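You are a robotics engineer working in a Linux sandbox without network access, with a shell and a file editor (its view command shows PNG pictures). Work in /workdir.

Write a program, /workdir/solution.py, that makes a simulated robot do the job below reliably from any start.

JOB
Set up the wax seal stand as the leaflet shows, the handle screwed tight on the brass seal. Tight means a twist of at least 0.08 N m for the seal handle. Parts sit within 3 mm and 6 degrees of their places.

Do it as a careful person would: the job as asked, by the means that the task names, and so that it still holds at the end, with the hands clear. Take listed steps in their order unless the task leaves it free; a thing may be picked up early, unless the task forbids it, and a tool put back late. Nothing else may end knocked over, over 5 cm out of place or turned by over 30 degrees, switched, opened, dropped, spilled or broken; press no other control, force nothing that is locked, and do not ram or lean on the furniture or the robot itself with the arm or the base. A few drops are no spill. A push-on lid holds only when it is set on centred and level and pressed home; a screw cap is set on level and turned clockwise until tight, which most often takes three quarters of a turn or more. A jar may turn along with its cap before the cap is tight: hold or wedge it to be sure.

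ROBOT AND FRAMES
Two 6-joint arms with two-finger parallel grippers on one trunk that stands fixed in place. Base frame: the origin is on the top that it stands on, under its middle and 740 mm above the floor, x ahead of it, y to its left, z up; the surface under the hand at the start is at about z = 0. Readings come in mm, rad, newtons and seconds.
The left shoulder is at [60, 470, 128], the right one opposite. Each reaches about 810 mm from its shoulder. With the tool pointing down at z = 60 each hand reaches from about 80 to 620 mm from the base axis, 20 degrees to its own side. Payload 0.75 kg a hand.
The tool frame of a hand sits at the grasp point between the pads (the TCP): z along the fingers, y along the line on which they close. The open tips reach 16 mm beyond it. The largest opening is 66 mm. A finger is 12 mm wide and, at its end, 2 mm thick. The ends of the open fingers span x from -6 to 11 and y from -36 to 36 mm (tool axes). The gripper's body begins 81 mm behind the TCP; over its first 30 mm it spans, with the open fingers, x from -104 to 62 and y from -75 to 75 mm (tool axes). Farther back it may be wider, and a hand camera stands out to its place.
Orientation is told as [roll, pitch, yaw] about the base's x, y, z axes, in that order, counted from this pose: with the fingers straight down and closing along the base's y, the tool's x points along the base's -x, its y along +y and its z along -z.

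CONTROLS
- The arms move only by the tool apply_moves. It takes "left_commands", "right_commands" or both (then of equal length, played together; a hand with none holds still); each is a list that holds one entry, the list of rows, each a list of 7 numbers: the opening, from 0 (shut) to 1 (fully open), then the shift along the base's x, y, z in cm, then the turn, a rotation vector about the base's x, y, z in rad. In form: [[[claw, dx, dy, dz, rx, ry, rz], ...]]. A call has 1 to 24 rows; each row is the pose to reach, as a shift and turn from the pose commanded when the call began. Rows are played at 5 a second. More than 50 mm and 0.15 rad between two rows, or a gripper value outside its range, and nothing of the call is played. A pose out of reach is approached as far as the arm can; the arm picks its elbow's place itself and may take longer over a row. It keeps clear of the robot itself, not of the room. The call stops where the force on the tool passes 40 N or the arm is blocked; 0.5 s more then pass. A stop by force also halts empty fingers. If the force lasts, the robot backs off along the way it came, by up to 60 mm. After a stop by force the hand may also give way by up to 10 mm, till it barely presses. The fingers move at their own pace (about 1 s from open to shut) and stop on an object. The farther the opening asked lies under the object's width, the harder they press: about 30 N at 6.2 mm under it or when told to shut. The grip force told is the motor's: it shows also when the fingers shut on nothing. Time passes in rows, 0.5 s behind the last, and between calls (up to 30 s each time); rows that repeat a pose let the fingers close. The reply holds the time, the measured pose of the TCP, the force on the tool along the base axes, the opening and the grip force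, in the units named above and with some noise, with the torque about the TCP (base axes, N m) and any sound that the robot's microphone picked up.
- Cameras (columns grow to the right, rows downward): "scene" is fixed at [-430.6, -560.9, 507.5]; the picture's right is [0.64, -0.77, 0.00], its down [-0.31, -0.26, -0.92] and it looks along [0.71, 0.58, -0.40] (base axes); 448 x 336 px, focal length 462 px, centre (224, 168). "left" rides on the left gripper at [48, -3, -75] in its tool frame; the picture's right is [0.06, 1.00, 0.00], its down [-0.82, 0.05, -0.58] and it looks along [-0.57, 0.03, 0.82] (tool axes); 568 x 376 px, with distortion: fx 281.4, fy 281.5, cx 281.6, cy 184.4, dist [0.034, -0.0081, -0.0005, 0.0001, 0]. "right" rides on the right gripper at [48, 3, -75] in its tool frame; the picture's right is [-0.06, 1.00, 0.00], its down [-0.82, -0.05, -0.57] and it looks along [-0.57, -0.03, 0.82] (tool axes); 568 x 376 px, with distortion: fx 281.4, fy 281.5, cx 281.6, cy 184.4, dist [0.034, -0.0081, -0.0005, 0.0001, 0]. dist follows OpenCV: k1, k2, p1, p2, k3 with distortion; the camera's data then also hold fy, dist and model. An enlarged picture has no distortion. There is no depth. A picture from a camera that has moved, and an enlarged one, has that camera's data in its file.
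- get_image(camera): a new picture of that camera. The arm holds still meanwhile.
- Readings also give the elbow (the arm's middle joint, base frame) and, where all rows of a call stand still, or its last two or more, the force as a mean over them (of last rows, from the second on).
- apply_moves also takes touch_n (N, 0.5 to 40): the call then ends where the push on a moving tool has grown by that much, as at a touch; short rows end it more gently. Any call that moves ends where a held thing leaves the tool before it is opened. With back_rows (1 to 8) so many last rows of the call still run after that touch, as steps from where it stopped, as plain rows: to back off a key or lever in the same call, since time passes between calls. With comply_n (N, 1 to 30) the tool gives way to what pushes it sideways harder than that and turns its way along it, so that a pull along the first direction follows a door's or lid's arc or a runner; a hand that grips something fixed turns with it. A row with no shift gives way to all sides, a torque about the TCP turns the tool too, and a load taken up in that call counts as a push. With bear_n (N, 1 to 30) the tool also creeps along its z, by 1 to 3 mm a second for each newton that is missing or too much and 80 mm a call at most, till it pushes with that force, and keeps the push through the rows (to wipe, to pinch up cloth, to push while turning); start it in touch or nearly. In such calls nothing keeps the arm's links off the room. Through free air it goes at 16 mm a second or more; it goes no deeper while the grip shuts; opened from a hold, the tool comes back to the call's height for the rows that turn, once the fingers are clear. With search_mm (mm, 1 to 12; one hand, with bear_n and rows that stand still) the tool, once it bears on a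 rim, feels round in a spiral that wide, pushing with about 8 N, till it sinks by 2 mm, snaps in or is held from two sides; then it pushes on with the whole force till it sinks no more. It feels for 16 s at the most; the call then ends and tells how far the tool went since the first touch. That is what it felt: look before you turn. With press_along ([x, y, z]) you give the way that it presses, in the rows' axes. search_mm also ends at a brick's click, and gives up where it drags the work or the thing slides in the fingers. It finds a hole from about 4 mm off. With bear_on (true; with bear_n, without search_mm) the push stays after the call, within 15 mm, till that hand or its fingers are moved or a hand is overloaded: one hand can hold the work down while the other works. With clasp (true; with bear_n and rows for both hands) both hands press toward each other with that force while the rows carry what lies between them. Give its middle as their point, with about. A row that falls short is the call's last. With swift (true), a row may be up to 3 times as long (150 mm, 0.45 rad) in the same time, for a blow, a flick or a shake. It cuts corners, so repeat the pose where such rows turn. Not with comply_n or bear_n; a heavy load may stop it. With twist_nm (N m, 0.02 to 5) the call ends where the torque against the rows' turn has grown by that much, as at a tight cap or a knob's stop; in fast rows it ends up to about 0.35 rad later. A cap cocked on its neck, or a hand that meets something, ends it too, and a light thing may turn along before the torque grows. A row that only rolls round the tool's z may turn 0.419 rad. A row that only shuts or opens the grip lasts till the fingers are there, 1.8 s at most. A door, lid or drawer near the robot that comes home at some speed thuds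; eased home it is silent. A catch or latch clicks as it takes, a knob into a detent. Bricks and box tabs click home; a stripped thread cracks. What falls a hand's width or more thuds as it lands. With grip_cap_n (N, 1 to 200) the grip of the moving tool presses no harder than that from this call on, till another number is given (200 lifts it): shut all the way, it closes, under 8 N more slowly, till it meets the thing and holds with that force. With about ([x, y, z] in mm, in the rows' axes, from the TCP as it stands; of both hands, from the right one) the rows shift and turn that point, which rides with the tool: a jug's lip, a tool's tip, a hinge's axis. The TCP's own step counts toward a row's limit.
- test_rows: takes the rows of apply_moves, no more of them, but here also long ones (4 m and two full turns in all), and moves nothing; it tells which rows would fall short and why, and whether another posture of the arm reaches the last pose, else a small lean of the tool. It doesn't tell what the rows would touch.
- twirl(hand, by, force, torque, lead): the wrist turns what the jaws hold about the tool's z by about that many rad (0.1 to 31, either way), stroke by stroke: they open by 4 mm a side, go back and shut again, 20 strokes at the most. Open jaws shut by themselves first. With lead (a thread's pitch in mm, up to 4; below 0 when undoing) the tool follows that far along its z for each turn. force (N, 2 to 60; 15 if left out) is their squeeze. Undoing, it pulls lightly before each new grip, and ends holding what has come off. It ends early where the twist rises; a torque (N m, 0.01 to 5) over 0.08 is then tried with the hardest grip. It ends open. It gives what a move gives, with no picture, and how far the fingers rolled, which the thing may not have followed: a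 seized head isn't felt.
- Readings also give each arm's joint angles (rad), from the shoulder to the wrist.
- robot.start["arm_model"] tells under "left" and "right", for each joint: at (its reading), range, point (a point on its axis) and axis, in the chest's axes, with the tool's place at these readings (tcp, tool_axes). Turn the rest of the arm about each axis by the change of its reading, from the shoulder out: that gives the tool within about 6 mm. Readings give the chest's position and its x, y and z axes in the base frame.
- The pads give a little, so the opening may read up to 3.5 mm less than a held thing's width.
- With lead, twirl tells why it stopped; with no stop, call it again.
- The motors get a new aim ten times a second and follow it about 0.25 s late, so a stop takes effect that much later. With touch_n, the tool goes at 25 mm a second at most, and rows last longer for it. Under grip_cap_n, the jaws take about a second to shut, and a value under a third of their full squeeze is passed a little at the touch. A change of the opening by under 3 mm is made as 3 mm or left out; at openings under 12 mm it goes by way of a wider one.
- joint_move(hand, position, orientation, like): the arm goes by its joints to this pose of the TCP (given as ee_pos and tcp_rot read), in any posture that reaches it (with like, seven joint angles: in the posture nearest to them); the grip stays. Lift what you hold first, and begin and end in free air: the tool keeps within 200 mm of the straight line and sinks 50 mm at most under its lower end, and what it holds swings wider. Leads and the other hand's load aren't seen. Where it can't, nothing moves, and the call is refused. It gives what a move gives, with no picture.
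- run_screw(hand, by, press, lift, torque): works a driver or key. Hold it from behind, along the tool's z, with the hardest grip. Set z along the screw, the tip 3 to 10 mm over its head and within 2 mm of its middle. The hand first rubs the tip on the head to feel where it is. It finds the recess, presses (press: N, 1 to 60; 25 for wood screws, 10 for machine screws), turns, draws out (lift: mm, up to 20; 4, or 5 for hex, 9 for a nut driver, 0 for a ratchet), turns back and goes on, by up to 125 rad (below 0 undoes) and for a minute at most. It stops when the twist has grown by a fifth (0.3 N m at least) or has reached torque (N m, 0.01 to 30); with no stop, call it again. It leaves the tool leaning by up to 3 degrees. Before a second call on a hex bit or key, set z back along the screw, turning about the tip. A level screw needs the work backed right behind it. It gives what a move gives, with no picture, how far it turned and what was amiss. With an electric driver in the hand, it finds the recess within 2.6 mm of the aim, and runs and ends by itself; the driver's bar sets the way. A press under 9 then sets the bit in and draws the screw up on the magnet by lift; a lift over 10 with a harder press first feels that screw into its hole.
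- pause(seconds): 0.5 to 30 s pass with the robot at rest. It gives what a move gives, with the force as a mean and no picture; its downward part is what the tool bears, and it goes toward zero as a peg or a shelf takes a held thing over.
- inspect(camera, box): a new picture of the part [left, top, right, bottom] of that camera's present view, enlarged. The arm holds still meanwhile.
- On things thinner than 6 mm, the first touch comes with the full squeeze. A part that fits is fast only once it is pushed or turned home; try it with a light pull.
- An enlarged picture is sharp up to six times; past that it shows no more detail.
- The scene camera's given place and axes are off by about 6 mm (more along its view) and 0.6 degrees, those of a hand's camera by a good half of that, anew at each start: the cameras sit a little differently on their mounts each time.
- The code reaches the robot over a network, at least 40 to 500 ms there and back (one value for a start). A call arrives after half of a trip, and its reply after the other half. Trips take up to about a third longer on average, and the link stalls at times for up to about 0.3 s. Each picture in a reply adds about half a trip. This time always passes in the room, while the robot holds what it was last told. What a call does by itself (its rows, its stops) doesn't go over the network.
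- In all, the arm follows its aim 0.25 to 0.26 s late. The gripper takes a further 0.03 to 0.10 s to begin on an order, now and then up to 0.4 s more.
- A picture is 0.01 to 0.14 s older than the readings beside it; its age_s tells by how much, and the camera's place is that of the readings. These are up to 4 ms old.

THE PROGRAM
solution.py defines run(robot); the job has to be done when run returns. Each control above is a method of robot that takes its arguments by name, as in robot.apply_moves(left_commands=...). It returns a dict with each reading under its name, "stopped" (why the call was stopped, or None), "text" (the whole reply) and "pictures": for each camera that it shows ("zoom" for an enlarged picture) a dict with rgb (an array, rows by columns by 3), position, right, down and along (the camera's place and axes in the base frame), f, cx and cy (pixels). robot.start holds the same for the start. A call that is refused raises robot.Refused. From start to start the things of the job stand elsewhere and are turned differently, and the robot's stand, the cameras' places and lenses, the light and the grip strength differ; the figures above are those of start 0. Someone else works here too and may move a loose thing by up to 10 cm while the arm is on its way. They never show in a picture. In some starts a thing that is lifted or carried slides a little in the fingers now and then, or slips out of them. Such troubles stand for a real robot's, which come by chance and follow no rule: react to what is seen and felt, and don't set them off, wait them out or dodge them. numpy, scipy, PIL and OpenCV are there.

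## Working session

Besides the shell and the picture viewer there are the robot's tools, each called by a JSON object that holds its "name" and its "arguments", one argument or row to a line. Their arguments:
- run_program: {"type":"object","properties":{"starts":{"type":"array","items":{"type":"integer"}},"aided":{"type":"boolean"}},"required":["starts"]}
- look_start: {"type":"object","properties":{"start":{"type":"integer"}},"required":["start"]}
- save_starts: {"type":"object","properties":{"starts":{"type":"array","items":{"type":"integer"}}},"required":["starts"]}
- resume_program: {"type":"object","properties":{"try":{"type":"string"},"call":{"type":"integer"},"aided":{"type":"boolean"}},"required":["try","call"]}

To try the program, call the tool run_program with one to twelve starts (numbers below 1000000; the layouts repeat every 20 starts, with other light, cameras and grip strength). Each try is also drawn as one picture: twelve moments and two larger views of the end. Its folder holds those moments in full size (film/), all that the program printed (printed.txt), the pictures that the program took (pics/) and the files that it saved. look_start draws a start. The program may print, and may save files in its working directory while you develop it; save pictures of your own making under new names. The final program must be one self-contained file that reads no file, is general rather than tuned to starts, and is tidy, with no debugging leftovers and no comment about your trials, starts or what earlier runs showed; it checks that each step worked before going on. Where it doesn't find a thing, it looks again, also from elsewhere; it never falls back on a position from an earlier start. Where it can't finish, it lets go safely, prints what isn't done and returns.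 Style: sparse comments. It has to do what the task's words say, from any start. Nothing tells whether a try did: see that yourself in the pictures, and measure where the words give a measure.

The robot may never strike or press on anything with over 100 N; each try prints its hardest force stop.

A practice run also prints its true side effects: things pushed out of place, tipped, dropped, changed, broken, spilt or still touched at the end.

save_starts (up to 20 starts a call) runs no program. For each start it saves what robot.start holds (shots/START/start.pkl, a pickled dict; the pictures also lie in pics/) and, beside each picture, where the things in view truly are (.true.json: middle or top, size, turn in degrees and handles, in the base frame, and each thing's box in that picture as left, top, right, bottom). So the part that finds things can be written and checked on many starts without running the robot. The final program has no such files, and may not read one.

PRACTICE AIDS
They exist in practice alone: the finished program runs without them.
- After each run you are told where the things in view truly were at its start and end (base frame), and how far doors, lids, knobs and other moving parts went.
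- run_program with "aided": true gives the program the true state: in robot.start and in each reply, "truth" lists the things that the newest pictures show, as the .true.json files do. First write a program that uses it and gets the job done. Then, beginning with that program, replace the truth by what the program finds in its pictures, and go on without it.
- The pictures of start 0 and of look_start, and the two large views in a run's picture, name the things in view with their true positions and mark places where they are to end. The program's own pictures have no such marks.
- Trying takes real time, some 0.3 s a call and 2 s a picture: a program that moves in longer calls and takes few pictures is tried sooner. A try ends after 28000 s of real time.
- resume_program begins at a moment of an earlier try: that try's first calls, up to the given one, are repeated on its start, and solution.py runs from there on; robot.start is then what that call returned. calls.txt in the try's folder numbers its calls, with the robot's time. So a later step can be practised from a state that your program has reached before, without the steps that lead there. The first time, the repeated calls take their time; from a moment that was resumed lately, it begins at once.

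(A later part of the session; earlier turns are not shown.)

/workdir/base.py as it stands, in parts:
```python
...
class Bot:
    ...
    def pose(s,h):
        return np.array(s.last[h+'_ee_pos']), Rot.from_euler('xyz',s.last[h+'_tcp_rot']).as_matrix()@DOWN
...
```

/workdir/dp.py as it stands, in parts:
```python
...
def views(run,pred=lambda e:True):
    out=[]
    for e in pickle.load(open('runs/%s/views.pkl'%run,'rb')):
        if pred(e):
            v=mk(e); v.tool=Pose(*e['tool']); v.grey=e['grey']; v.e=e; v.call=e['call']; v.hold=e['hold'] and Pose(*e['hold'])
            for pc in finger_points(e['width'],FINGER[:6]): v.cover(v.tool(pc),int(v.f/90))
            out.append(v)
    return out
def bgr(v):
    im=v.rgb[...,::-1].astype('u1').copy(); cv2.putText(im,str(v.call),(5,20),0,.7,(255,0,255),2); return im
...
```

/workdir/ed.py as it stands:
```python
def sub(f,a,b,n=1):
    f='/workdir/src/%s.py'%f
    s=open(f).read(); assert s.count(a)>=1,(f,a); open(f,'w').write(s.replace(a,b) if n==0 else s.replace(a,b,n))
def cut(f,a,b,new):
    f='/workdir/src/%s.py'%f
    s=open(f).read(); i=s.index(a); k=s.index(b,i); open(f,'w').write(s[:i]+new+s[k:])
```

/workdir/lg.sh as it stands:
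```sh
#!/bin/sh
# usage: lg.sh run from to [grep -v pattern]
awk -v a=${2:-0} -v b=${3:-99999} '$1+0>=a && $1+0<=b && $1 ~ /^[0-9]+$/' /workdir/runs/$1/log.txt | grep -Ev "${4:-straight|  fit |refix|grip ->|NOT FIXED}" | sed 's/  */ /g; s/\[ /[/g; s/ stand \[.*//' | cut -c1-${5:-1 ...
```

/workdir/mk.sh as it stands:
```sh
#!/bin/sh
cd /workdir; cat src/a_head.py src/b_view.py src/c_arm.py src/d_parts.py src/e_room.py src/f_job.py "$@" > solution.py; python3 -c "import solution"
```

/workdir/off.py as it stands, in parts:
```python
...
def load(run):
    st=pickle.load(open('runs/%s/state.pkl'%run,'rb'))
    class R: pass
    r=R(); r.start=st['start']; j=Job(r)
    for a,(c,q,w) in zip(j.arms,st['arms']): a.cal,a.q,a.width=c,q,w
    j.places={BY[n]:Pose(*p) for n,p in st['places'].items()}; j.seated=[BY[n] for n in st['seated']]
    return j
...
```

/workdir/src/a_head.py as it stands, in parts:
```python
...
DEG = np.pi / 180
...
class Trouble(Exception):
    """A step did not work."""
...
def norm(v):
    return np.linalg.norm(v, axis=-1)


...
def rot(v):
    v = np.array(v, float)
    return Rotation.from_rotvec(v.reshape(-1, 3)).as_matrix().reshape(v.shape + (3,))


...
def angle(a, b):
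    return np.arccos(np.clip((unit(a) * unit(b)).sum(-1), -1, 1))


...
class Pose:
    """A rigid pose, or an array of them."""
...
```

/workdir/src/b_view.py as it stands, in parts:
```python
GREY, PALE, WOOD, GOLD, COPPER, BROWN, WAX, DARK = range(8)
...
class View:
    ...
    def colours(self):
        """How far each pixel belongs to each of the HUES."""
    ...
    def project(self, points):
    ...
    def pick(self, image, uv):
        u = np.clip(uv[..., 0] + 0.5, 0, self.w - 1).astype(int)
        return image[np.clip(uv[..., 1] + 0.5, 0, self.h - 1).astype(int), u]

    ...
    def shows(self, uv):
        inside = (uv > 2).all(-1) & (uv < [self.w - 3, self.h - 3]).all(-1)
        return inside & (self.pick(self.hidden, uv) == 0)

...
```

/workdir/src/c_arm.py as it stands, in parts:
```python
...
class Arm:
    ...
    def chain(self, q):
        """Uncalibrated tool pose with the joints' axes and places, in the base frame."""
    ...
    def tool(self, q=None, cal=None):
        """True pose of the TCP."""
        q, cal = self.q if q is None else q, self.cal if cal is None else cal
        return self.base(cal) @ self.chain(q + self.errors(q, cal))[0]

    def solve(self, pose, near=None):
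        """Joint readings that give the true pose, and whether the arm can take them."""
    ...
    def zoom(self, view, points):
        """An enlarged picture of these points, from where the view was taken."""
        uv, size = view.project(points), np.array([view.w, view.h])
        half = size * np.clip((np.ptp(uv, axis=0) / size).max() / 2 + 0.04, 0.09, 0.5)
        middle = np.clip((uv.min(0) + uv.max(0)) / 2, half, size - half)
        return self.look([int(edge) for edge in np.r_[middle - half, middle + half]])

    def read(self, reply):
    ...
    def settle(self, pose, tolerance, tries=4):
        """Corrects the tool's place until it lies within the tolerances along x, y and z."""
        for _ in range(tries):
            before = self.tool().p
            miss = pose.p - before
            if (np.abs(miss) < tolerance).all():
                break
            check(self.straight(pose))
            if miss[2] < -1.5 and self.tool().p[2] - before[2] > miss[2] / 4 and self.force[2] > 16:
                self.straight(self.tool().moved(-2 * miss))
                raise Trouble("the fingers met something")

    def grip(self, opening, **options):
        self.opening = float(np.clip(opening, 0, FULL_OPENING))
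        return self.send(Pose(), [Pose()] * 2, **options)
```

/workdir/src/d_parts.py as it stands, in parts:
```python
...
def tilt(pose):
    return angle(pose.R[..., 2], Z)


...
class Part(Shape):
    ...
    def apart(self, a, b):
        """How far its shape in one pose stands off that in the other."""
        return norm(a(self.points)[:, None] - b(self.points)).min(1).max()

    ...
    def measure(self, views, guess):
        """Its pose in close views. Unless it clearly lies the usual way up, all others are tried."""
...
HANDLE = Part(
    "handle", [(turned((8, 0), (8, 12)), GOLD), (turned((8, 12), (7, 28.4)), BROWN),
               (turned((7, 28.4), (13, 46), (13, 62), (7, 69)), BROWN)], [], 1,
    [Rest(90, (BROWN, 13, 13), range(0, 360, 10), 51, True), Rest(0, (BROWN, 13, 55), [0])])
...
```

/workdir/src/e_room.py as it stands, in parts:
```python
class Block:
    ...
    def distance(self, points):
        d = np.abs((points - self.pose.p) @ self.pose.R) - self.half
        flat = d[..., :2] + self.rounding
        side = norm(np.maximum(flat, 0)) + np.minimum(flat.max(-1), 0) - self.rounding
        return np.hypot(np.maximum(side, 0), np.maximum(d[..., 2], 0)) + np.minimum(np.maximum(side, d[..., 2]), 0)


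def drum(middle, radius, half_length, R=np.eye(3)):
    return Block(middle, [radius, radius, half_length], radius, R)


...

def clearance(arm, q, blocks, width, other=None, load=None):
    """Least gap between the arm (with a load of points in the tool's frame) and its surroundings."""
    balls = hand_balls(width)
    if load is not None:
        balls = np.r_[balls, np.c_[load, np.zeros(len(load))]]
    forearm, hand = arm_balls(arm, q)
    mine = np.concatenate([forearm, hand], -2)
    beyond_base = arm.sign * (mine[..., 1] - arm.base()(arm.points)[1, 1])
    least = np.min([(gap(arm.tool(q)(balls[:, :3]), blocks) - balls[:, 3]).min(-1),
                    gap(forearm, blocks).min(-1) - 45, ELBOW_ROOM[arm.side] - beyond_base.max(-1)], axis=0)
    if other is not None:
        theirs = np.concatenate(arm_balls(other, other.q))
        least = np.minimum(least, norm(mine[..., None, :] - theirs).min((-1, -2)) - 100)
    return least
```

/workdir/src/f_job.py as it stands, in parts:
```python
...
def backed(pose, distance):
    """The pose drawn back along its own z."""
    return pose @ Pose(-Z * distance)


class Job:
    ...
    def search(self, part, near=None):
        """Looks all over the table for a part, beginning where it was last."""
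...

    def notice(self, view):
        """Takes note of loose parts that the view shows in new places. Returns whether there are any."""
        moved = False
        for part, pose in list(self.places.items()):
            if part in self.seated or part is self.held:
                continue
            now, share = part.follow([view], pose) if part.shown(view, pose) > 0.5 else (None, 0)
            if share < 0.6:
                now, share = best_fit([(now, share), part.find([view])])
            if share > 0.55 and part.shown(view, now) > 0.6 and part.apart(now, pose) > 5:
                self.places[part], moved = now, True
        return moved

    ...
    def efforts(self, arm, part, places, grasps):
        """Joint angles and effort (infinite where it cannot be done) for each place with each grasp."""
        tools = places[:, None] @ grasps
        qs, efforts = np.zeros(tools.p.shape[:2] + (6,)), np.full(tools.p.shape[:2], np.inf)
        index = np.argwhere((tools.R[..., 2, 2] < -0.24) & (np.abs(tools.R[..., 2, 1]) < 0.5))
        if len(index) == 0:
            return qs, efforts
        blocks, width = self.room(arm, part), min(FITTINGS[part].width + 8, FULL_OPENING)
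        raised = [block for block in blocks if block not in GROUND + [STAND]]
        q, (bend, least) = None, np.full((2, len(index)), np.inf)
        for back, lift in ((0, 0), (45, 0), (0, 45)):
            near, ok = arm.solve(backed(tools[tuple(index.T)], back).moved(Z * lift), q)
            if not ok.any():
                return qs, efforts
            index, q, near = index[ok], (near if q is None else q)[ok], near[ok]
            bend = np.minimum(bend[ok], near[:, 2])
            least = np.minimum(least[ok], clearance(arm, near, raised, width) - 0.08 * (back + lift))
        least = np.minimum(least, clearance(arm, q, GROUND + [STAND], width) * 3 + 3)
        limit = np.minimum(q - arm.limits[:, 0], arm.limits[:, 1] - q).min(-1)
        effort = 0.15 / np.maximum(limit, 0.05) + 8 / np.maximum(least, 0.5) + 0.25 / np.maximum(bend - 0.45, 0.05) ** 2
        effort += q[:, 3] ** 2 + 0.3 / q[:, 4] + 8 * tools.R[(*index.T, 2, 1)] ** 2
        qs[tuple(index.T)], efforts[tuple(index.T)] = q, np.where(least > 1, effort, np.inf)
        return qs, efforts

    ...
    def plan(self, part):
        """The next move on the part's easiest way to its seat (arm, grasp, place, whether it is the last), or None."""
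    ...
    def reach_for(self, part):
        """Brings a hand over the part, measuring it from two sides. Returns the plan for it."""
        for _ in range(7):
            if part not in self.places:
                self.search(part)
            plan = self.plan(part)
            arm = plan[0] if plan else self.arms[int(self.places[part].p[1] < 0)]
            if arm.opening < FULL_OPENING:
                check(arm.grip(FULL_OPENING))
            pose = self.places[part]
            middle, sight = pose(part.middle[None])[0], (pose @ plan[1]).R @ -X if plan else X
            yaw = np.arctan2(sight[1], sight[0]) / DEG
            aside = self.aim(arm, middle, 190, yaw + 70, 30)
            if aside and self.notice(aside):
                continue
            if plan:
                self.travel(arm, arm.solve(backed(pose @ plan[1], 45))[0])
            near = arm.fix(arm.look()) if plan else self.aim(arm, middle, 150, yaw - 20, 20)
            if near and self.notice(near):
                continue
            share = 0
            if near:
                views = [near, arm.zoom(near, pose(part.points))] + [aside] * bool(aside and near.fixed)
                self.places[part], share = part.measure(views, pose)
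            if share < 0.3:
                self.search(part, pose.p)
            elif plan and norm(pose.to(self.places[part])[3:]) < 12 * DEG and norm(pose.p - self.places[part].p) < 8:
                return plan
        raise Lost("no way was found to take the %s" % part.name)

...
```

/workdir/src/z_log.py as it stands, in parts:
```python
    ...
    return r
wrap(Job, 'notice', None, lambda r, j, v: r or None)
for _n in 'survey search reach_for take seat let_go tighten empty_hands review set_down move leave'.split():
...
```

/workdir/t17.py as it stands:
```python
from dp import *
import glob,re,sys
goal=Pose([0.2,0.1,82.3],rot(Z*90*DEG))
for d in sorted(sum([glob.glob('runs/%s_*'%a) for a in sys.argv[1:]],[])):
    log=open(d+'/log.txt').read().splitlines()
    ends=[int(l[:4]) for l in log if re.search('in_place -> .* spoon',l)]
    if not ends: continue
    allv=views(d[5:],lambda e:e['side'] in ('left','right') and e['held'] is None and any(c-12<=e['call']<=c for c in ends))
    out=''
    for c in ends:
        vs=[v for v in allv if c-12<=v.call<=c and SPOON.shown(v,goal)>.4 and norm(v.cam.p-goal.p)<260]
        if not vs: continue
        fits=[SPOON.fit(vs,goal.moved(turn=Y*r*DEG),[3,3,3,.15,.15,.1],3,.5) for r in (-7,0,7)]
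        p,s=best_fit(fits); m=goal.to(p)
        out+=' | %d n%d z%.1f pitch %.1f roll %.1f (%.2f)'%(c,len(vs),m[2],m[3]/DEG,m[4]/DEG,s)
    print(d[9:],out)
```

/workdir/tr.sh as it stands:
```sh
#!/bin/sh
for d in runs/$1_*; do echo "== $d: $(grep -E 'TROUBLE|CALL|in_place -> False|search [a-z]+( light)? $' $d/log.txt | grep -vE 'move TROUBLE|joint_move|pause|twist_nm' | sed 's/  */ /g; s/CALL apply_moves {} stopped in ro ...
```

```bash
cd /workdir && python3 - <<'E'
from ed import *
sub('e_room','''def clearance(''','''def shoulder_gap(arm, q):
    """About how far the hand stays from where the robot would stop it short of its own shoulder."""
    foot = drum(arm.points[1] * [1, 1, 0], 112, 66)
    return (foot.distance(arm.chain(q)[0](np.outer([0, -45, -95], Z))) - [38, 61, 79]).min(-1)


def clearance(''')
sub('f_job','''        effort += q[:, 3] ** 2 + 0.3 / q[:, 4] + 8 * tools.R[(*index.T, 2, 1)] ** 2
''','''        effort += q[:, 3] ** 2 + 0.3 / q[:, 4] + 8 * tools.R[(*index.T, 2, 1)] ** 2
        effort += 2 * np.maximum(20 - shoulder_gap(arm, q), 0)
''')
sub('c_arm','''                raise Trouble("the fingers met something")
''','''                raise Trouble("the fingers met something")
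        if norm(pose.p - self.tool().p) > 5:
            raise Trouble("the %s hand fell short" % self.side)
''')
E
cat > t26.py <<'E'
from off import *
j=load('033_start127'); a=j.arms[1]
g=Pose([-113.46,-235.06,22.64],rot(np.array([-156.9,-31.9,-62.1])*DEG))
for d in (45,22,0):
    q,ok=a.solve(backed(g,d)); print(shoulder_gap(a,q))
j.places[HANDLE]=Pose([-58.47,-211.33,15.87],rot(np.array([109.5,23.1,-118.5])*DEG))
p=j.plan(HANDLE); t=j.places[HANDLE]@p[1]; print(p[0].side,t.p,angle(t.R[:,2],-Z)/DEG,p[2].p,tilt(p[2])/DEG,p[3],shoulder_gap(p[0],p[0].solve(t)[0]))
E
python3 t26.py; ./lg.sh 033_start113 170 312 'straight|  fit |refix|grip ->|NOT FIXED|follow|roll' 150 | head -70
```

```text
16.64183176620162
8.596747580295357
4.5928074804104995
right [-115.85 -233.99   26.65] 36.38704944726534 [ -40. -160.    8.] 0.0 False 35.2815423563579
 177 gripped -> seal* [-0.92 0.1 -0.15 -0.24 -0.44 0.19] 0.81
 177 check_hold -> seal part [-40.7 -269.87 18.75] [23.6 17.8 -104. ]
 177 seat right 
 178 CALL apply_moves {} stopped in row 5 (right hand): the held thing left the tool; the commanded pose is now the measured one | stopped in row 5 (r
 178 seat TROUBLE a move was stopped: stopped in row 5 (right hand): the held thing left the tool; the commanded pose is now the measured one
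 178 move TROUBLE a move was stopped: stopped in row 5 (right hand): the held thing left the tool; the commanded pose is now the measured one
 178 empty_hands 
 181 review 
 186 in_place -> True spoon miss [0.07 -0.62 0.2 0.33 -0.13 0.15]
 186 search seal 
 190 find -> seal [-68.25 -271.54 2.29] [10.7 9.5 -87.3] 0.58
 190 move seal
 190 reach_for seal
 190 plan -> seal right grasp [-68.32 -279.09 21.8 ] [-118.4 -123.1 -14.5] lean 13 goal [0. -68. 23.] [-0. -0. -90.] True
 193 find -> seal [-66.27 -275.6 4.95] [3.2 19.1 58.5] 0.52
 196 find -> seal [-66.43 -274.24 4.73] [18.5 8.9 -86.4] 0.48
 197 measure -> seal [-56.27 -273.55 15.2 ] [-114.7 -24.6 117.1] tilt 89 0.68
 197 plan -> seal right grasp [-61.99 -277.9 25.47] [3. -175.5 -34.3] lean 22 goal [13.75 -189.17 20.05] [46.7 80.9 -46.7] False
 204 measure -> seal [-56.39 -273.6 15.6 ] [-116.1 -23.8 116.9] tilt 90 0.67
 204 take right seal 
 213 gripped -> seal* [-0.33 -0.14 0.1 0.33 -0.05 0.32] 0.72
 213 check_hold -> seal part [-55.48 -273.91 29.45] [-116. -23.2 117.1]
 213 set_down right 
 218 gripped -> seal [0.01 -0.02 -0.05 0.01 -0.13 -0. ] 0.69
 218 check_hold -> seal part [12.77 -190.54 42.54] [46.4 81. -47. ]
 222 let_go right
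 225 move seal
 225 reach_for seal
 225 plan -> seal right grasp [21.89 -203.28 28.82] [-121. 69.9 63. ] lean 55 goal [20. -200. 8.] [0. 0. -30.] False
 229 find -> seal [16.07 -199.09 8.01] [-0. 0. 30.8] 0.45
 233 measure -> seal [15.28 -187.09 20.05] [46.1 81.2 -46.1] tilt 90 0.82
 233 take right seal 
 244 gripped -> seal* [-0.02 -0.1 0.44 0.07 -0.07 0.4 ] 0.88
 244 check_hold -> seal part [15.93 -187.1 30.89] [46.2 81.2 -46.9]
 244 set_down right 
 245 CALL apply_moves {} stopped in row 5 (right hand): the held thing left the tool; the commanded pose is now the measured one | stopped in row 5 (r
 245 set_down TROUBLE a move was stopped: stopped in row 5 (right hand): the held thing left the tool; the commanded pose is now the measured one
 245 move TROUBLE a move was stopped: stopped in row 5 (right hand): the held thing left the tool; the commanded pose is now the measured one
 245 empty_hands 
 248 review 
 253 in_place -> True spoon miss [0. -0.46 0.29 0.28 0.01 0.09]
 253 search seal 
 257 find -> seal [22.2 -192.77 9.77] [3.9 -5.9 28.3] 0.65
 257 move seal
 257 reach_for seal
 257 plan -> seal right grasp [23.11 -193.22 30.67] [-42.6 168.7 5.9] lean 7 goal [0. -68. 23.] [0. 0. 90.] True
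 259 find -> seal [18.56 -189.6 12.94] [16.6 18. -62.9] 0.60
 259 notice -> True
 259 plan -> seal right grasp [22. -199.94 30.79] [-85.2 -137. -22.5] lean 23 goal [0. -68. 23.] [-0. -0. -90.] True
 262 find -> seal [19.21 -187.66 11.93] [11.6 13.3 -50.2] 0.43
 265 find -> seal [21.26 -194.84 8. ] [-0. 0. -150.7] 0.43
 265 notice -> True
 265 plan -> seal right grasp [18.51 -194.16 32.65] [-143.8 84.7 0.8] lean 13 goal [0. -68. 23.] [0. 0. 180.] True
 269 find -> seal [14.94 -196.96 8.01] [-0. 0. -60.3] 0.47
 272 notice -> True
 272 plan -> seal right grasp [22.27 -200.16 31.28] [-83.1 -138. -24.8] lean 24 goal [0. -68. 23.] [0. 0. 90.] True
 275 find -> seal [22.4 -188.12 8. ] [-0. -0. 29.8] 0.42
 278 find -> seal [20.74 -196.68 10.01] [-6.1 3.9 30. ] 0.53
 278 notice -> True
 278 plan -> seal right grasp [18.39 -194.4 33.15] [-141.8 83.7 1.5] lean 15 goal [0. -68. 23.] [0. 0. 180.] True
 282 find -> seal [14.82 -196.75 8. ] [0. 0. 29.9] 0.46
 285 find -> seal [19.26 -189.31 13.68] [19.1 17.7 -61.8] 0.58
 285 notice -> True
 285 plan -> seal right grasp [22.28 -200.21 31.27] [-84. -137.5 -25.9] lean 25 goal [0. -68. 23.] [0. 0. 90.] True
 288 find -> seal [22.27 -188.15 8. ] [-0. -0. 30.1] 0.43
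 291 find -> seal [21.32 -194.48 8. ] [-0. 0. 29.5] 0.43
 291 notice -> True
 291 plan -> seal right grasp [18.16 -194.47 33.01] [-140.6 83.7 1.1] lean 16 goal [0. -68. 23.] [0. 0. 180.] True
 295 find -> seal [15.06 -196.83 8.01] [0. 0. 29.9] 0.45
 298 find -> seal [18.9 -189.26 13.55] [18. 18.7 -61. ] 0.47
```

```bash
cd /workdir && python3 - <<'E'
from ed import *
sub('f_job','''    def notice(self, view):''','''    def notice(self, arm, view):''')
sub('f_job','''                self.places[part], moved = now, True
''','''                self.places[part] = part.measure([view, arm.zoom(view, now(part.points))], now)[0]
                moved |= part.apart(self.places[part], pose) > 5
''')
sub('f_job','self.notice(aside)','self.notice(arm, aside)')
sub('f_job','self.notice(near)','self.notice(arm, near)')
sub('z_log',"lambda r, j, v: r or None","lambda r, j, a, v: r or None")
E
./mk.sh src/z_log.py
```

```text
(no output)
```

{"name": "run_program", "arguments": {
  "starts": [127,131,132,133,134,135,136,137,138,139,140,147]
}}

```text
start 127: the program ran to its end; ended at 786 s after 454 calls; force stops 0; side effects: none; picture: runs/036_start127/film.png
truly, at the start (base frame, mm): tea light middle [265.0, 135.0, 15.0], turned 14.0 degrees; wax stove middle [310.0, 57.0, 35.0], turned 27.0 degrees; melting spoon middle [106.0, 125.0, 15.0], turned -86.0 degrees; brass seal middle [124.0, -55.0, 21.0], turned 166.0 degrees; seal handle middle [105.0, -250.0, 19.0], turned 7.0 degrees; wax seal stand leaflet middle [505.0, 73.0, 133.0], turned -91.0 degrees; marble stand middle [195.0, -25.0, 47.0], turned -90.0 degrees; wax seal board middle [215.0, -25.0, 10.0], turned -90.0 degrees; jute twine middle [530.0, -455.0, 37.0], turned 90.0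 degrees; envelope pack middle [520.0, 465.0, 10.0], turned -83.0 degrees
truly, at the end (base frame, mm): tea light middle [195.0, -25.0, 30.0], turned 9.0 degrees; wax stove middle [195.0, -25.0, 50.0], turned 0.0 degrees; melting spoon middle [195.0, 19.0, 80.0], turned -90.0 degrees; brass seal middle [195.0, -93.0, 36.0], turned 88.0 degrees; seal handle middle [195.0, -93.0, 75.0], turned 138.0 degrees; jute twine middle [530.0, -455.0, 37.0], turned 90.0 degrees; envelope pack middle [520.0, 465.0, 10.0], turned -83.0 degrees; wax seal stand leaflet middle [505.0, 73.0, 133.0], turned -91.0 degrees; marble stand middle [195.0, -25.0, 47.0], turned -90.0 degrees

start 131: the program ran to its end; ended at 696 s after 466 calls; force stops 0; side effects: none; picture: runs/036_start131/film.png
truly, at the start (base frame, mm): tea light middle [369.0, -92.0, 15.0], turned -30.0 degrees; wax stove middle [341.0, -221.0, 35.0], turned -157.0 degrees; melting spoon middle [357.0, 219.0, 11.0], turned 5.0 degrees; brass seal middle [162.0, 113.0, 21.0], turned -104.0 degrees; seal handle middle [238.0, -200.0, 20.0], turned -27.0 degrees; marble stand middle [245.0, -25.0, 47.0], turned -90.0 degrees; wax seal board middle [265.0, -25.0, 10.0], turned -90.0 degrees; wax seal stand leaflet middle [545.0, -77.0, 133.0], turned -91.0 degrees; jute twine middle [580.0, -455.0, 37.0], turned 90.0 degrees
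truly, at the end (base frame, mm): tea light middle [245.0, -24.0, 30.0], turned -25.0 degrees; wax stove middle [245.0, -25.0, 50.0], turned -90.0 degrees; melting spoon middle [245.0, 19.0, 80.0], turned -90.0 degrees; brass seal middle [245.0, -93.0, 36.0], turned -92.0 degrees; seal handle middle [245.0, -93.0, 75.0], turned 135.0 degrees; jute twine middle [580.0, -455.0, 37.0], turned 90.0 degrees; envelope pack middle [570.0, 465.0, 10.0], turned -83.0 degrees; wax seal stand leaflet middle [545.0, -77.0, 133.0], turned -91.0 degrees; marble stand middle [245.0, -25.0, 47.0], turned -90.0 degrees; wax seal board middle [265.0, -25.0, 10.0], turned -90.0 degrees

start 132: the program ran to its end; ended at 689 s after 463 calls; force stops 0; side effects: none; picture: runs/036_start132/film.png
truly, at the start (base frame, mm): tea light middle [345.0, 136.0, 15.0], turned 127.0 degrees; wax stove middle [336.0, -160.0, 35.0], turned 177.0 degrees; melting spoon middle [194.0, 218.0, 13.0], turned -85.0 degrees; brass seal middle [170.0, -23.0, 21.0], turned 79.0 degrees; seal handle middle [161.0, -227.0, 20.0], turned -109.0 degrees; wax seal stand leaflet middle [525.0, -35.0, 133.0], turned -85.0 degrees; marble stand middle [245.0, -25.0, 47.0], turned -90.0 degrees; wax seal board middle [265.0, -25.0, 10.0], turned -90.0 degrees; jute twine middle [580.0, -455.0, 37.0], turned 90.0 degrees
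truly, at the end (base frame, mm): tea light middle [245.0, -25.0, 30.0], turned 85.0 degrees; wax stove middle [245.0, -25.0, 50.0], turned -180.0 degrees; melting spoon middle [245.0, 18.0, 80.0], turned -90.0 degrees; brass seal middle [245.0, -93.0, 36.0], turned -2.0 degrees; seal handle middle [245.0, -93.0, 75.0], turned 108.0 degrees; jute twine middle [580.0, -455.0, 37.0], turned 90.0 degrees; marble stand middle [245.0, -25.0, 47.0], turned -90.0 degrees; wax seal board middle [265.0, -25.0, 10.0], turned -90.0 degrees; wax seal stand leaflet middle [525.0, -35.0, 133.0], turned -85.0 degrees

start 133: the program ran to its end; ended at 741 s after 432 calls; force stops 0; side effects: none; picture: runs/036_start133/film.png
truly, at the start (base frame, mm): tea light middle [402.0, 180.0, 15.0], turned -71.0 degrees; wax stove middle [304.0, -147.0, 35.0], turned 41.0 degrees; melting spoon middle [241.0, 246.0, 15.0], turned 87.0 degrees; brass seal middle [254.0, -250.0, 16.0], turned 74.0 degrees; seal handle middle [193.0, -151.0, 16.0], turned -126.0 degrees; marble stand middle [295.0, 25.0, 47.0], turned -90.0 degrees; wax seal board middle [315.0, 25.0, 10.0], turned -90.0 degrees; wax seal stand leaflet middle [604.0, -33.0, 133.0], turned -90.0 degrees
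truly, at the end (base frame, mm): tea light middle [295.0, 25.0, 30.0], turned -74.0 degrees; wax stove middle [295.0, 24.0, 50.0], turned 90.0 degrees; melting spoon middle [295.0, 68.0, 80.0], turned -90.0 degrees; brass seal middle [295.0, -43.0, 36.0], turned 88.0 degrees; seal handle middle [295.0, -43.0, 75.0], turned 127.0 degrees; jute twine middle [630.0, -405.0, 37.0], turned 90.0 degrees; envelope pack middle [620.0, 515.0, 10.0], turned -83.0 degrees; marble stand middle [295.0, 25.0, 47.0], turned -90.0 degrees; wax seal board middle [315.0, 25.0, 10.0], turned -90.0 degrees

start 134: the program ran to its end; ended at 668 s after 460 calls; force stops 0; side effects: none; picture: runs/036_start134/film.png
truly, at the start (base frame, mm): tea light middle [298.0, 97.0, 15.0], turned 177.0 degrees; wax stove middle [298.0, -86.0, 35.0], turned -18.0 degrees; melting spoon middle [91.0, 231.0, 11.0], turned -125.0 degrees; brass seal middle [117.0, -133.0, 21.0], turned 107.0 degrees; seal handle middle [28.0, -265.0, 12.0], turned -123.0 degrees; wax seal stand leaflet middle [479.0, 112.0, 133.0], turned -90.0 degrees; marble stand middle [195.0, 25.0, 47.0], turned -90.0 degrees; wax seal board middle [215.0, 25.0, 10.0], turned -90.0 degrees; jute twine middle [530.0, -405.0, 37.0], turned 90.0 degrees
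truly, at the end (base frame, mm): tea light middle [195.0, 25.0, 30.0], turned 175.0 degrees; wax stove middle [195.0, 24.0, 50.0], turned 0.0 degrees; melting spoon middle [194.0, 68.0, 80.0], turned -90.0 degrees; brass seal middle [195.0, -43.0, 36.0], turned 88.0 degrees; seal handle middle [195.0, -43.0, 75.0], turned 75.0 degrees; jute twine middle [530.0, -405.0, 37.0], turned 90.0 degrees; wax seal stand leaflet middle [479.0, 112.0, 133.0], turned -90.0 degrees; marble stand middle [195.0, 25.0, 47.0], turned -90.0 degrees

start 135: the program ran to its end; ended at 983 s after 631 calls; force stops 0; side effects: none; picture: runs/036_start135/film.png
truly, at the start (base frame, mm): tea light middle [297.0, -58.0, 15.0], turned -164.0 degrees; wax stove middle [314.0, 100.0, 35.0], turned 67.0 degrees; melting spoon middle [159.0, 222.0, 15.0], turned -18.0 degrees; brass seal middle [214.0, -249.0, 16.0], turned -68.0 degrees; seal handle middle [131.0, -179.0, 20.0], turned 111.0 degrees; wax seal stand leaflet middle [514.0, 16.0, 133.0], turned -90.0 degrees; marble stand middle [195.0, 25.0, 47.0], turned -90.0 degrees; wax seal board middle [215.0, 25.0, 10.0], turned -90.0 degrees; jute twine middle [530.0, -405.0, 37.0], turned 90.0 degrees
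truly, at the end (base frame, mm): tea light middle [195.0, 25.0, 30.0], turned -166.0 degrees; wax stove middle [195.0, 25.0, 50.0], turned 90.0 degrees; melting spoon middle [194.0, 69.0, 80.0], turned -90.0 degrees; brass seal middle [195.0, -43.0, 36.0], turned 178.0 degrees; seal handle middle [195.0, -43.0, 75.0], turned 135.0 degrees; jute twine middle [530.0, -405.0, 37.0], turned 90.0 degrees; envelope pack middle [520.0, 515.0, 10.0], turned -83.0 degrees; marble stand middle [195.0, 25.0, 47.0], turned -90.0 degrees

start 136: the program ran to its end; ended at 686 s after 444 calls; force stops 0; side effects: none; picture: runs/036_start136/film.png
truly, at the start (base frame, mm): tea light middle [345.0, 88.0, 15.0], turned -19.0 degrees; wax stove middle [262.0, -151.0, 35.0], turned 156.0 degrees; melting spoon middle [246.0, 305.0, 12.0], turned -85.0 degrees; seal handle middle [342.0, -214.0, 19.0], turned -96.0 degrees; marble stand middle [245.0, 25.0, 47.0], turned -90.0 degrees; wax seal board middle [265.0, 25.0, 10.0], turned -90.0 degrees; wax seal stand leaflet middle [535.0, -5.0, 133.0], turned -94.0 degrees; jute twine middle [580.0, -405.0, 37.0], turned 90.0 degrees
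truly, at the end (base frame, mm): tea light middle [245.0, 25.0, 30.0], turned -15.0 degrees; wax stove middle [245.0, 25.0, 50.0], turned -180.0 degrees; melting spoon middle [246.0, 69.0, 80.0], turned -90.0 degrees; brass seal middle [245.0, -43.0, 36.0], turned -1.0 degrees; seal handle middle [245.0, -43.0, 75.0], turned -25.0 degrees; jute twine middle [580.0, -405.0, 37.0], turned 90.0 degrees; envelope pack middle [570.0, 515.0, 10.0], turned -83.0 degrees; marble stand middle [245.0, 25.0, 47.0], turned -90.0 degrees; wax seal board middle [265.0, 25.0, 10.0], turned -90.0 degrees

start 137: the program ran to its end; ended at 465 s after 181 calls; force stops 0; side effects: none; picture: runs/036_start137/film.png
truly, at the start (base frame, mm): tea light middle [338.0, 5.0, 14.0], turned 94.0 degrees; wax stove middle [294.0, -75.0, 35.0], turned -167.0 degrees; melting spoon middle [86.0, 197.0, 12.0], turned -17.0 degrees; brass seal middle [175.0, -152.0, 21.0], turned -17.0 degrees; seal handle middle [124.0, -187.0, 20.0], turned -61.0 degrees; wax seal stand leaflet middle [492.0, -61.0, 133.0], turned -89.0 degrees; marble stand middle [195.0, -25.0, 47.0], turned -90.0 degrees; wax seal board middle [215.0, -25.0, 10.0], turned -90.0 degrees; jute twine middle [530.0, -455.0, 37.0], turned 90.0 degrees
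truly, at the end (base frame, mm): tea light middle [366.0, -8.0, 7.0], turned 80.0 degrees; wax stove middle [294.0, -75.0, 35.0], turned -167.0 degrees; melting spoon middle [86.0, 197.0, 12.0], turned -17.0 degrees; brass seal middle [175.0, -152.0, 21.0], turned -17.0 degrees; seal handle middle [124.0, -187.0, 20.0], turned -61.0 degrees; jute twine middle [530.0, -455.0, 37.0], turned 90.0 degrees; wax seal stand leaflet middle [492.0, -61.0, 133.0], turned -89.0 degrees; marble stand middle [195.0, -25.0, 47.0], turned -90.0 degrees
EXC Lost('no way was found to take the tea light')
['the tea light is not in its place', 'the stove is not in its place', 'the spoon is not in its place', 'the seal is not in its place', 'the handle is not in its place', 'the handle is not screwed tight']

start 138: the program ran to its end; ended at 848 s after 539 calls; force stops 0; side effects: none; picture: runs/036_start138/film.png
truly, at the start (base frame, mm): tea light middle [422.0, 127.0, 15.0], turned -105.0 degrees; wax stove middle [417.0, -291.0, 35.0], turned -27.0 degrees; melting spoon middle [256.0, 82.0, 15.0], turned -179.0 degrees; brass seal middle [291.0, -245.0, 21.0], turned 4.0 degrees; seal handle middle [287.0, -413.0, 12.0], turned -138.0 degrees; marble stand middle [295.0, -75.0, 47.0], turned -90.0 degrees; wax seal board middle [315.0, -75.0, 10.0], turned -90.0 degrees; wax seal stand leaflet middle [575.0, -127.0, 133.0], turned -91.0 degrees; jute twine middle [630.0, -505.0, 37.0], turned 90.0 degrees
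truly, at the end (base frame, mm): tea light middle [295.0, -75.0, 30.0], turned -145.0 degrees; wax stove middle [295.0, -75.0, 50.0], turned 0.0 degrees; melting spoon middle [295.0, -31.0, 80.0], turned -90.0 degrees; brass seal middle [295.0, -143.0, 36.0], turned -2.0 degrees; seal handle middle [295.0, -143.0, 75.0], turned -137.0 degrees; jute twine middle [630.0, -505.0, 37.0], turned 90.0 degrees; marble stand middle [295.0, -75.0, 47.0], turned -90.0 degrees; wax seal stand leaflet middle [575.0, -127.0, 133.0], turned -91.0 degrees; wax seal board middle [315.0, -75.0, 10.0], turned -90.0 degrees

start 139: the program ran to its end; ended at 970 s after 550 calls; force stops 0; side effects: none; picture: runs/036_start139/film.png
truly, at the start (base frame, mm): tea light middle [374.0, 1.0, 15.0], turned 173.0 degrees; wax stove middle [272.0, -212.0, 35.0], turned -146.0 degrees; melting spoon middle [215.0, 223.0, 15.0], turned 165.0 degrees; brass seal middle [147.0, -163.0, 21.0], turned 148.0 degrees; seal handle middle [366.0, -271.0, 20.0], turned -166.0 degrees; marble stand middle [245.0, -25.0, 47.0], turned -90.0 degrees; wax seal board middle [265.0, -25.0, 10.0], turned -90.0 degrees; wax seal stand leaflet middle [553.0, -113.0, 133.0], turned -91.0 degrees; jute twine middle [580.0, -455.0, 37.0], turned 90.0 degrees
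truly, at the end (base frame, mm): tea light middle [245.0, -25.0, 30.0], turned -180.0 degrees; wax stove middle [245.0, -26.0, 50.0], turned -90.0 degrees; melting spoon middle [245.0, 18.0, 80.0], turned -90.0 degrees; brass seal middle [245.0, -93.0, 36.0], turned 178.0 degrees; seal handle middle [245.0, -93.0, 75.0], turned 37.0 degrees; jute twine middle [580.0, -455.0, 37.0], turned 90.0 degrees; wax seal stand leaflet middle [553.0, -113.0, 133.0], turned -91.0 degrees; marble stand middle [245.0, -25.0, 47.0], turned -90.0 degrees; wax seal board middle [265.0, -25.0, 10.0], turned -90.0 degrees

start 140: the program ran to its end; ended at 776 s after 435 calls; force stops 0; side effects: none; picture: runs/036_start140/film.png
truly, at the start (base frame, mm): tea light middle [281.0, -31.0, 15.0], turned 124.0 degrees; wax stove middle [317.0, -195.0, 35.0], turned -108.0 degrees; melting spoon middle [261.0, 190.0, 11.0], turned 158.0 degrees; brass seal middle [103.0, -192.0, 21.0], turned 160.0 degrees; marble stand middle [195.0, -75.0, 47.0], turned -90.0 degrees; wax seal board middle [215.0, -75.0, 10.0], turned -90.0 degrees; wax seal stand leaflet middle [481.0, -130.0, 133.0], turned -92.0 degrees; jute twine middle [530.0, -505.0, 37.0], turned 90.0 degrees
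truly, at the end (base frame, mm): tea light middle [195.0, -75.0, 30.0], turned 117.0 degrees; wax stove middle [195.0, -75.0, 50.0], turned -90.0 degrees; melting spoon middle [195.0, -32.0, 80.0], turned -90.0 degrees; brass seal middle [195.0, -143.0, 36.0], turned 88.0 degrees; seal handle middle [195.0, -143.0, 75.0], turned 160.0 degrees; envelope pack middle [520.0, 415.0, 10.0], turned -83.0 degrees; jute twine middle [530.0, -505.0, 37.0], turned 90.0 degrees; wax seal stand leaflet middle [481.0, -130.0, 133.0], turned -92.0 degrees; marble stand middle [195.0, -75.0, 47.0], turned -90.0 degrees; wax seal board middle [215.0, -75.0, 10.0], turned -90.0 degrees

start 147: the program ran to its end; ended at 770 s after 525 calls; force stops 0; side effects: none; picture: runs/036_start147/film.png
truly, at the start (base frame, mm): tea light middle [265.0, 135.0, 15.0], turned 14.0 degrees; wax stove middle [310.0, 57.0, 35.0], turned 27.0 degrees; melting spoon middle [106.0, 125.0, 15.0], turned -86.0 degrees; brass seal middle [124.0, -55.0, 21.0], turned 166.0 degrees; seal handle middle [105.0, -250.0, 19.0], turned 7.0 degrees; wax seal stand leaflet middle [505.0, 73.0, 133.0], turned -91.0 degrees; marble stand middle [195.0, -25.0, 47.0], turned -90.0 degrees; wax seal board middle [215.0, -25.0, 10.0], turned -90.0 degrees; jute twine middle [530.0, -455.0, 37.0], turned 90.0 degrees; envelope pack middle [520.0, 465.0, 10.0], turned -83.0 degrees
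truly, at the end (base frame, mm): tea light middle [194.0, -25.0, 30.0], turned 17.0 degrees; wax stove middle [194.0, -25.0, 50.0], turned 0.0 degrees; melting spoon middle [195.0, 19.0, 80.0], turned -90.0 degrees; brass seal middle [195.0, -93.0, 36.0], turned 88.0 degrees; seal handle middle [195.0, -93.0, 75.0], turned -23.0 degrees; jute twine middle [530.0, -455.0, 37.0], turned 90.0 degrees; envelope pack middle [520.0, 465.0, 10.0], turned -83.0 degrees; wax seal stand leaflet middle [505.0, 73.0, 133.0], turned -91.0 degrees; marble stand middle [195.0, -25.0, 47.0], turned -90.0 degrees
```

```bash
cd /workdir; ./tr.sh 036; python3 t17.py 036 | cut -c1-150; ./lg.sh 036_start137 20 110 'straight|  fit |refix|grip ->|NOT FIXED|follow|roll' 150 | head -60; python3 - <<'E'
import pickle
print([(e['call'],e['side'][0]) for e in pickle.load(open('runs/036_start137/views.pkl','rb'))][10:50])
E
```

```text
== runs/036_start127: 
== runs/036_start131: 
== runs/036_start132: 
== runs/036_start133: 
== runs/036_start134: 
== runs/036_start135:  332 seat TROUBLE the seal did not go in|
== runs/036_start136: 
== runs/036_start137:  82 reach_for TROUBLE no way was found to take the tea light| 131 reach_for TROUBLE no way was found to take the tea light| 179 reach_for TROUBLE no way was found to take the tea light|
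== runs/036_start138:  237 (right hand): the held thing left the tool; the commanded pose is now | 237 seat TROUBLE a move was stopped: stopped in row 5 (right hand): the he| 246 search seal |
== runs/036_start139: 
== runs/036_start140:  44 take TROUBLE the tea light was not gripped|
== runs/036_start147:  218 in_place -> False spoon miss [0.07 0.48 0.77 0.02 5.41 0.51]|
start127  | 175 n2 z0.4 pitch 0.7 roll -2.1 (0.82) | 440 n2 z0.4 pitch 0.3 roll -1.7 (0.83)
start131  | 153 n2 z-0.4 pitch 0.3 roll 0.2 (0.80) | 452 n2 z-0.6 pitch 0.4 roll 0.5 (0.66)
start132  | 189 n2 z0.0 pitch -0.0 roll 1.3 (0.87) | 449 n2 z0.5 pitch 0.3 roll 1.5 (0.77)
start133  | 158 n2 z-0.1 pitch -0.1 roll -1.5 (0.80) | 417 n2 z0.3 pitch 0.2 roll -1.0 (0.77)
start134  | 166 n2 z-0.8 pitch -0.5 roll 1.2 (0.85) | 446 n2 z0.7 pitch 0.1 roll 1.3 (0.74)
start135  | 201 n2 z1.0 pitch 0.6 roll 0.2 (0.84) | 351 n2 z0.7 pitch 0.3 roll 0.5 (0.80) | 617 n2 z0.5 pitch 0.4 roll 0.3 (0.80)
start136  | 152 n4 z0.5 pitch -0.0 roll -3.5 (0.86) | 430 n2 z0.2 pitch 0.2 roll -2.9 (0.78)
start138  | 218 n2 z0.2 pitch 0.1 roll -0.7 (0.84) | 246 n2 z0.3 pitch 0.3 roll -0.7 (0.78) | 525 n2 z0.5 pitch 0.2 roll -0.4 (0.77)
start139  | 243 n2 z-0.7 pitch -0.1 roll 1.9 (0.82) | 536 n2 z0.2 pitch 0.2 roll 1.2 (0.78)
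start140  | 166 n2 z-0.6 pitch -0.5 roll -0.5 (0.87) | 422 n2 z0.8 pitch 0.1 roll -0.4 (0.77)
start147  | 218 n7 z0.8 pitch 0.0 roll 5.4 (0.86) | 258 n2 z0.4 pitch 0.6 roll -0.4 (0.86) | 511 n2 z0.4 pitch 0.3 roll -0.6 (0.78)
 28 find_fingers -> True [-4.91 -1.77 4.17] base [-196.67 24.99 0.05] grey [1.05 1. 0.95]
 28 find -> tea light [139.91 30.2 7.67] [-0.1 28. 1.4] 0.79
 28 find -> stove [99.16 -49.49 7.8 ] [0. -0. 13.7] 0.64
 28 find -> spoon [-67.17 209.61 24.36] [-16.6 -9. 162.9] 0.58
 28 find -> seal [-19.71 -126.87 8.04] [0. -0. -17.4] 0.61
 28 find -> handle [-35.62 -162.24 16.14] [121.2 1.2 -132.8] 0.65
 28 move tea light
 28 reach_for tea light
 28 plan -> tea light right grasp [139.33 30.11 26.14] [-179.2 -2.1 -12.6] lean 8 goal [20. -200. 8.] [0. 0. -30.] False
 35 find -> tea light [171.54 17.08 0.02] [-0. -0. 1.] 0.58
 36 measure -> tea light [171.56 17.08 0.04] [-0. -0. -1.] tilt 0 0.65
 36 notice -> True
 46 find -> stove [99.12 -50. 7.79] [0. 0. 12.5] 0.59
 47 measure -> tea light [171.02 17.07 -0.07] [-0. 0. 4.4] tilt 0 0.75
 53 find -> stove [99.08 -50.03 7.79] [0. 0. 12.6] 0.59
 54 measure -> tea light [170.79 17.17 -0.11] [0. 0.1 3.4] tilt 0 0.75
 60 find -> stove [99.03 -49.9 7.79] [0. 0. 12.5] 0.59
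 61 measure -> tea light [170.94 17.09 -0.07] [-0. 0. 3.8] tilt 0 0.69
 68 measure -> tea light [171.37 16.94 0.07] [-0. -0. 4.] tilt 0 0.61
 74 find -> stove [99.03 -49.81 7.79] [0. 0. 12.6] 0.59
 75 measure -> tea light [170.84 17.2 -0.12] [0. 0.1 3.3] tilt 0 0.72
 81 find -> stove [99.03 -49.93 7.79] [0. 0. 12.6] 0.59
 82 measure -> tea light [171.57 16.69 0.12] [-0. -0.1 3.8] tilt 0 0.53
 82 reach_for TROUBLE no way was found to take the tea light
 82 move TROUBLE no way was found to take the tea light
 82 empty_hands 
 82 review 
 82 move tea light
 82 reach_for tea light
 88 find -> stove [99.13 -50.1 7.79] [0. 0. 12.8] 0.60
 89 measure -> tea light [172. 16.44 0.12] [-0. -0. 4.7] tilt 0 0.42
 95 find -> stove [99.16 -49.95 7.79] [0. 0. 12.6] 0.58
 96 measure -> tea light [171.83 16.77 0.11] [-0. -0.1 4.6] tilt 0 0.49
 102 find -> stove [99.1 -50.11 7.79] [0. 0. 12.5] 0.58
 103 measure -> tea light [171.19 16.94 0.07] [-0. -0. 4.3] tilt 0 0.66
 109 find -> stove [99.03 -49.76 7.79] [0. 0. 12.5] 0.58
 110 measure -> tea light [170.42 17.37 -0.17] [0. 0.1 4.2] tilt 0 0.70
[(31, 'r'), (35, 'r'), (36, 'r'), (43, 'l'), (46, 'l'), (47, 'l'), (50, 'l'), (53, 'l'), (54, 'l'), (57, 'l'), (60, 'l'), (61, 'l'), (64, 'l'), (67, 'l'), (68, 'l'), (71, 'l'), (74, 'l'), (75, 'l'), (78, 'l'), (81, 'l'), (82, 'l'), (85, 'l'), (88, 'l'), (89, 'l'), (92, 'l'), (95, 'l'), (96, 'l'), (99, 'l'), (102, 'l'), (103, 'l'), (106, 'l'), (109, 'l'), (110, 'l'), (113, 'l'), (116, 'l'), (117, 'l'), (120, 'l'), (123, 'l'), (124, 'l'), (127, 'l')]
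```

```bash
cd /workdir && cat > t31.py <<'E'
from dp import *
vs=views('036_start137',lambda e:e['call']<=47)
print([(v.call,v.e['side']) for v in vs])
sel=[v for v in vs if v.call in (31,35,43,46)]+[v for v in vs if v.call<29 and v.shows(v.project(np.array([[200.,0,0]])))[0]][:4]
ims=[cv2.resize(bgr(v),None,fx=.75,fy=.75) for v in sel]
while len(ims)%4: ims.append(ims[0]*0)
cv2.imwrite('v/a.png',np.vstack([np.hstack(ims[k:k+4]) for k in range(0,len(ims),4)]))
E
python3 t31.py
```

```text
[(3, 'left'), (6, 'right'), (9, 'left'), (12, 'left'), (15, 'left'), (17, 'left'), (20, 'right'), (22, 'right'), (25, 'right'), (28, 'right'), (31, 'right'), (35, 'right'), (36, 'right'), (43, 'left'), (46, 'left'), (47, 'left')]
```

View /workdir/v/a.png

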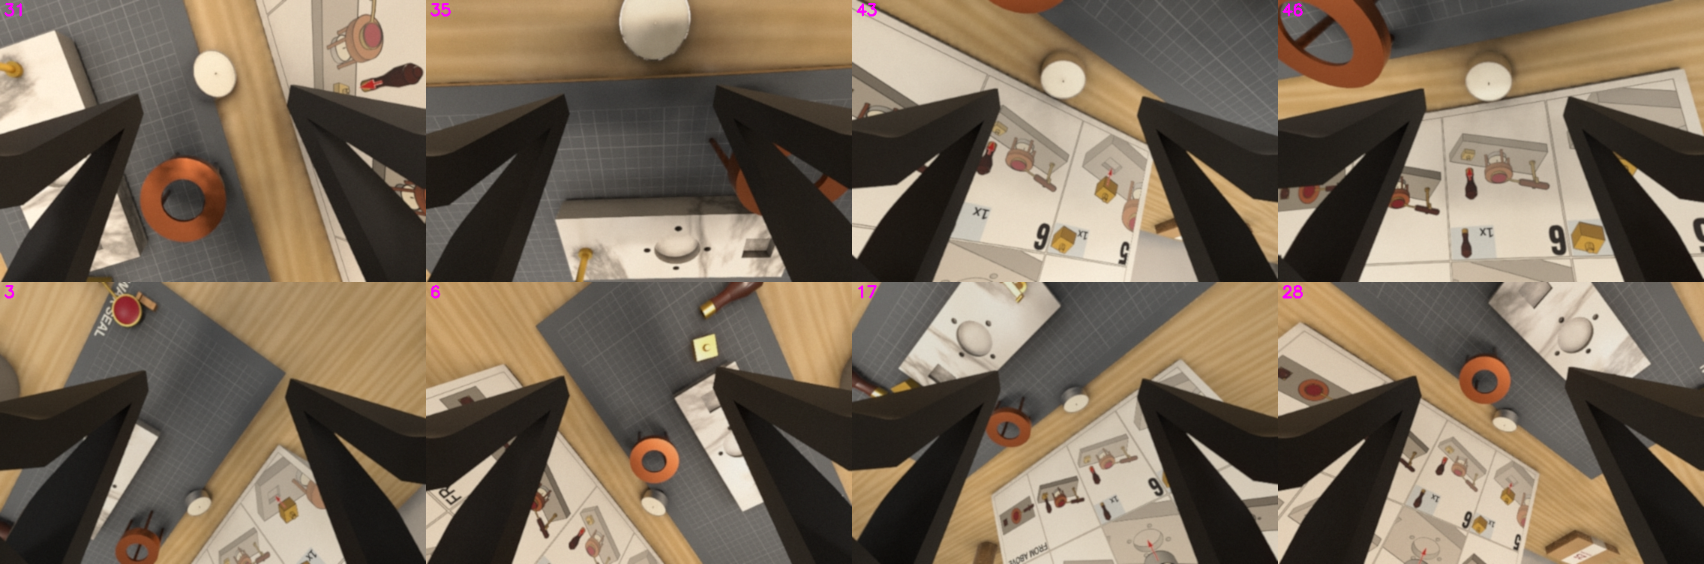

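```bash
cd /workdir && cat > t32.py <<'E'
from dp import *
import glob,re
def foot(views):
    options = np.mgrid[150:270:2, -12:13, 0:1].reshape(3, -1).T
    feet = Pose(options[:, :1] * X, rot(options[:, 1:2] * DEG * Z))
    line, score, seen = np.outer(np.arange(-400, 401, 10), Y), 0, 0
    for view in views:
        before, behind = (view.project(feet(line + X * k)) for k in (-4, 5))
        step = view.pick(view.colours[..., WOOD], before) - view.pick(view.colours[..., WOOD], behind)
        ok=view.shows(before) * view.shows(behind)
        score += step * ok; seen+=ok
    s=score/(seen+.5)
    k=s.sum(1).argmax()
    return options[k], s[k], seen[k]
for d in sorted(glob.glob('runs/03[36]*')):
    run=d[5:]; log=open(d+'/log.txt').read(); c=int(re.search(r'(\d+) +find -> ',log)[1])
    vs=views(run,lambda e:e['call']<=c)
    o,s,n=foot(vs)
    print(run[9:],o[:2],'%.0f'%s.sum(),''.join(' ' if m==0 else '#' if x>.5 else '+' if x>.25 else '.' for x,m in zip(s,n)))
E
python3 t32.py
```

```text
113 [218   0] 36 ............+###########################################+........................
119 [214   0] 38 .........############################################............................
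121 [184   1] 36   ............##########################################.....................    
122 [196  -3] 38 .................+###########################################....................
123 [196   4] 38 .........................###########################################+.........   
124 [188   3] 37 .........................+##########################################+............
125 [212  -6] 37    .......+###########################################...........................
126 [184  -1] 34 ...............+####################++#####################+.....................
127 [212  -2] 37   ...........................+##########################################+........
128 [202   8] 37 ..........................###########################################......    ..
129 [214   5] 37 .....................+###########################################................
130 [174  -3] 36 ................................+##########################################..    
127 [212  -2] 37   ...........................+##########################################+........
131 [208  -1] 37 ..............###########################################+.......................
132 [184   6] 37 .................###########################################.....................
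133 [218   0] 36 ............+###########################################+........................
134 [190   0] 38 ...........................+###########################################+....     
135 [228   0] 37 .................+###########################################+...................
136 [200  -4] 37 ................+###########################################.....................
137 [204   1] 37     ...........###########################################.......................
138 [188  -1] 34       #++....+#++.+#####################################+........................
139 [216   0] 36 ......  .++##########################################............................
140 [194  -2] 35 ..............##############++##########################+................ .......
147 [216  -1] 37 .............................+##########################################+........
```

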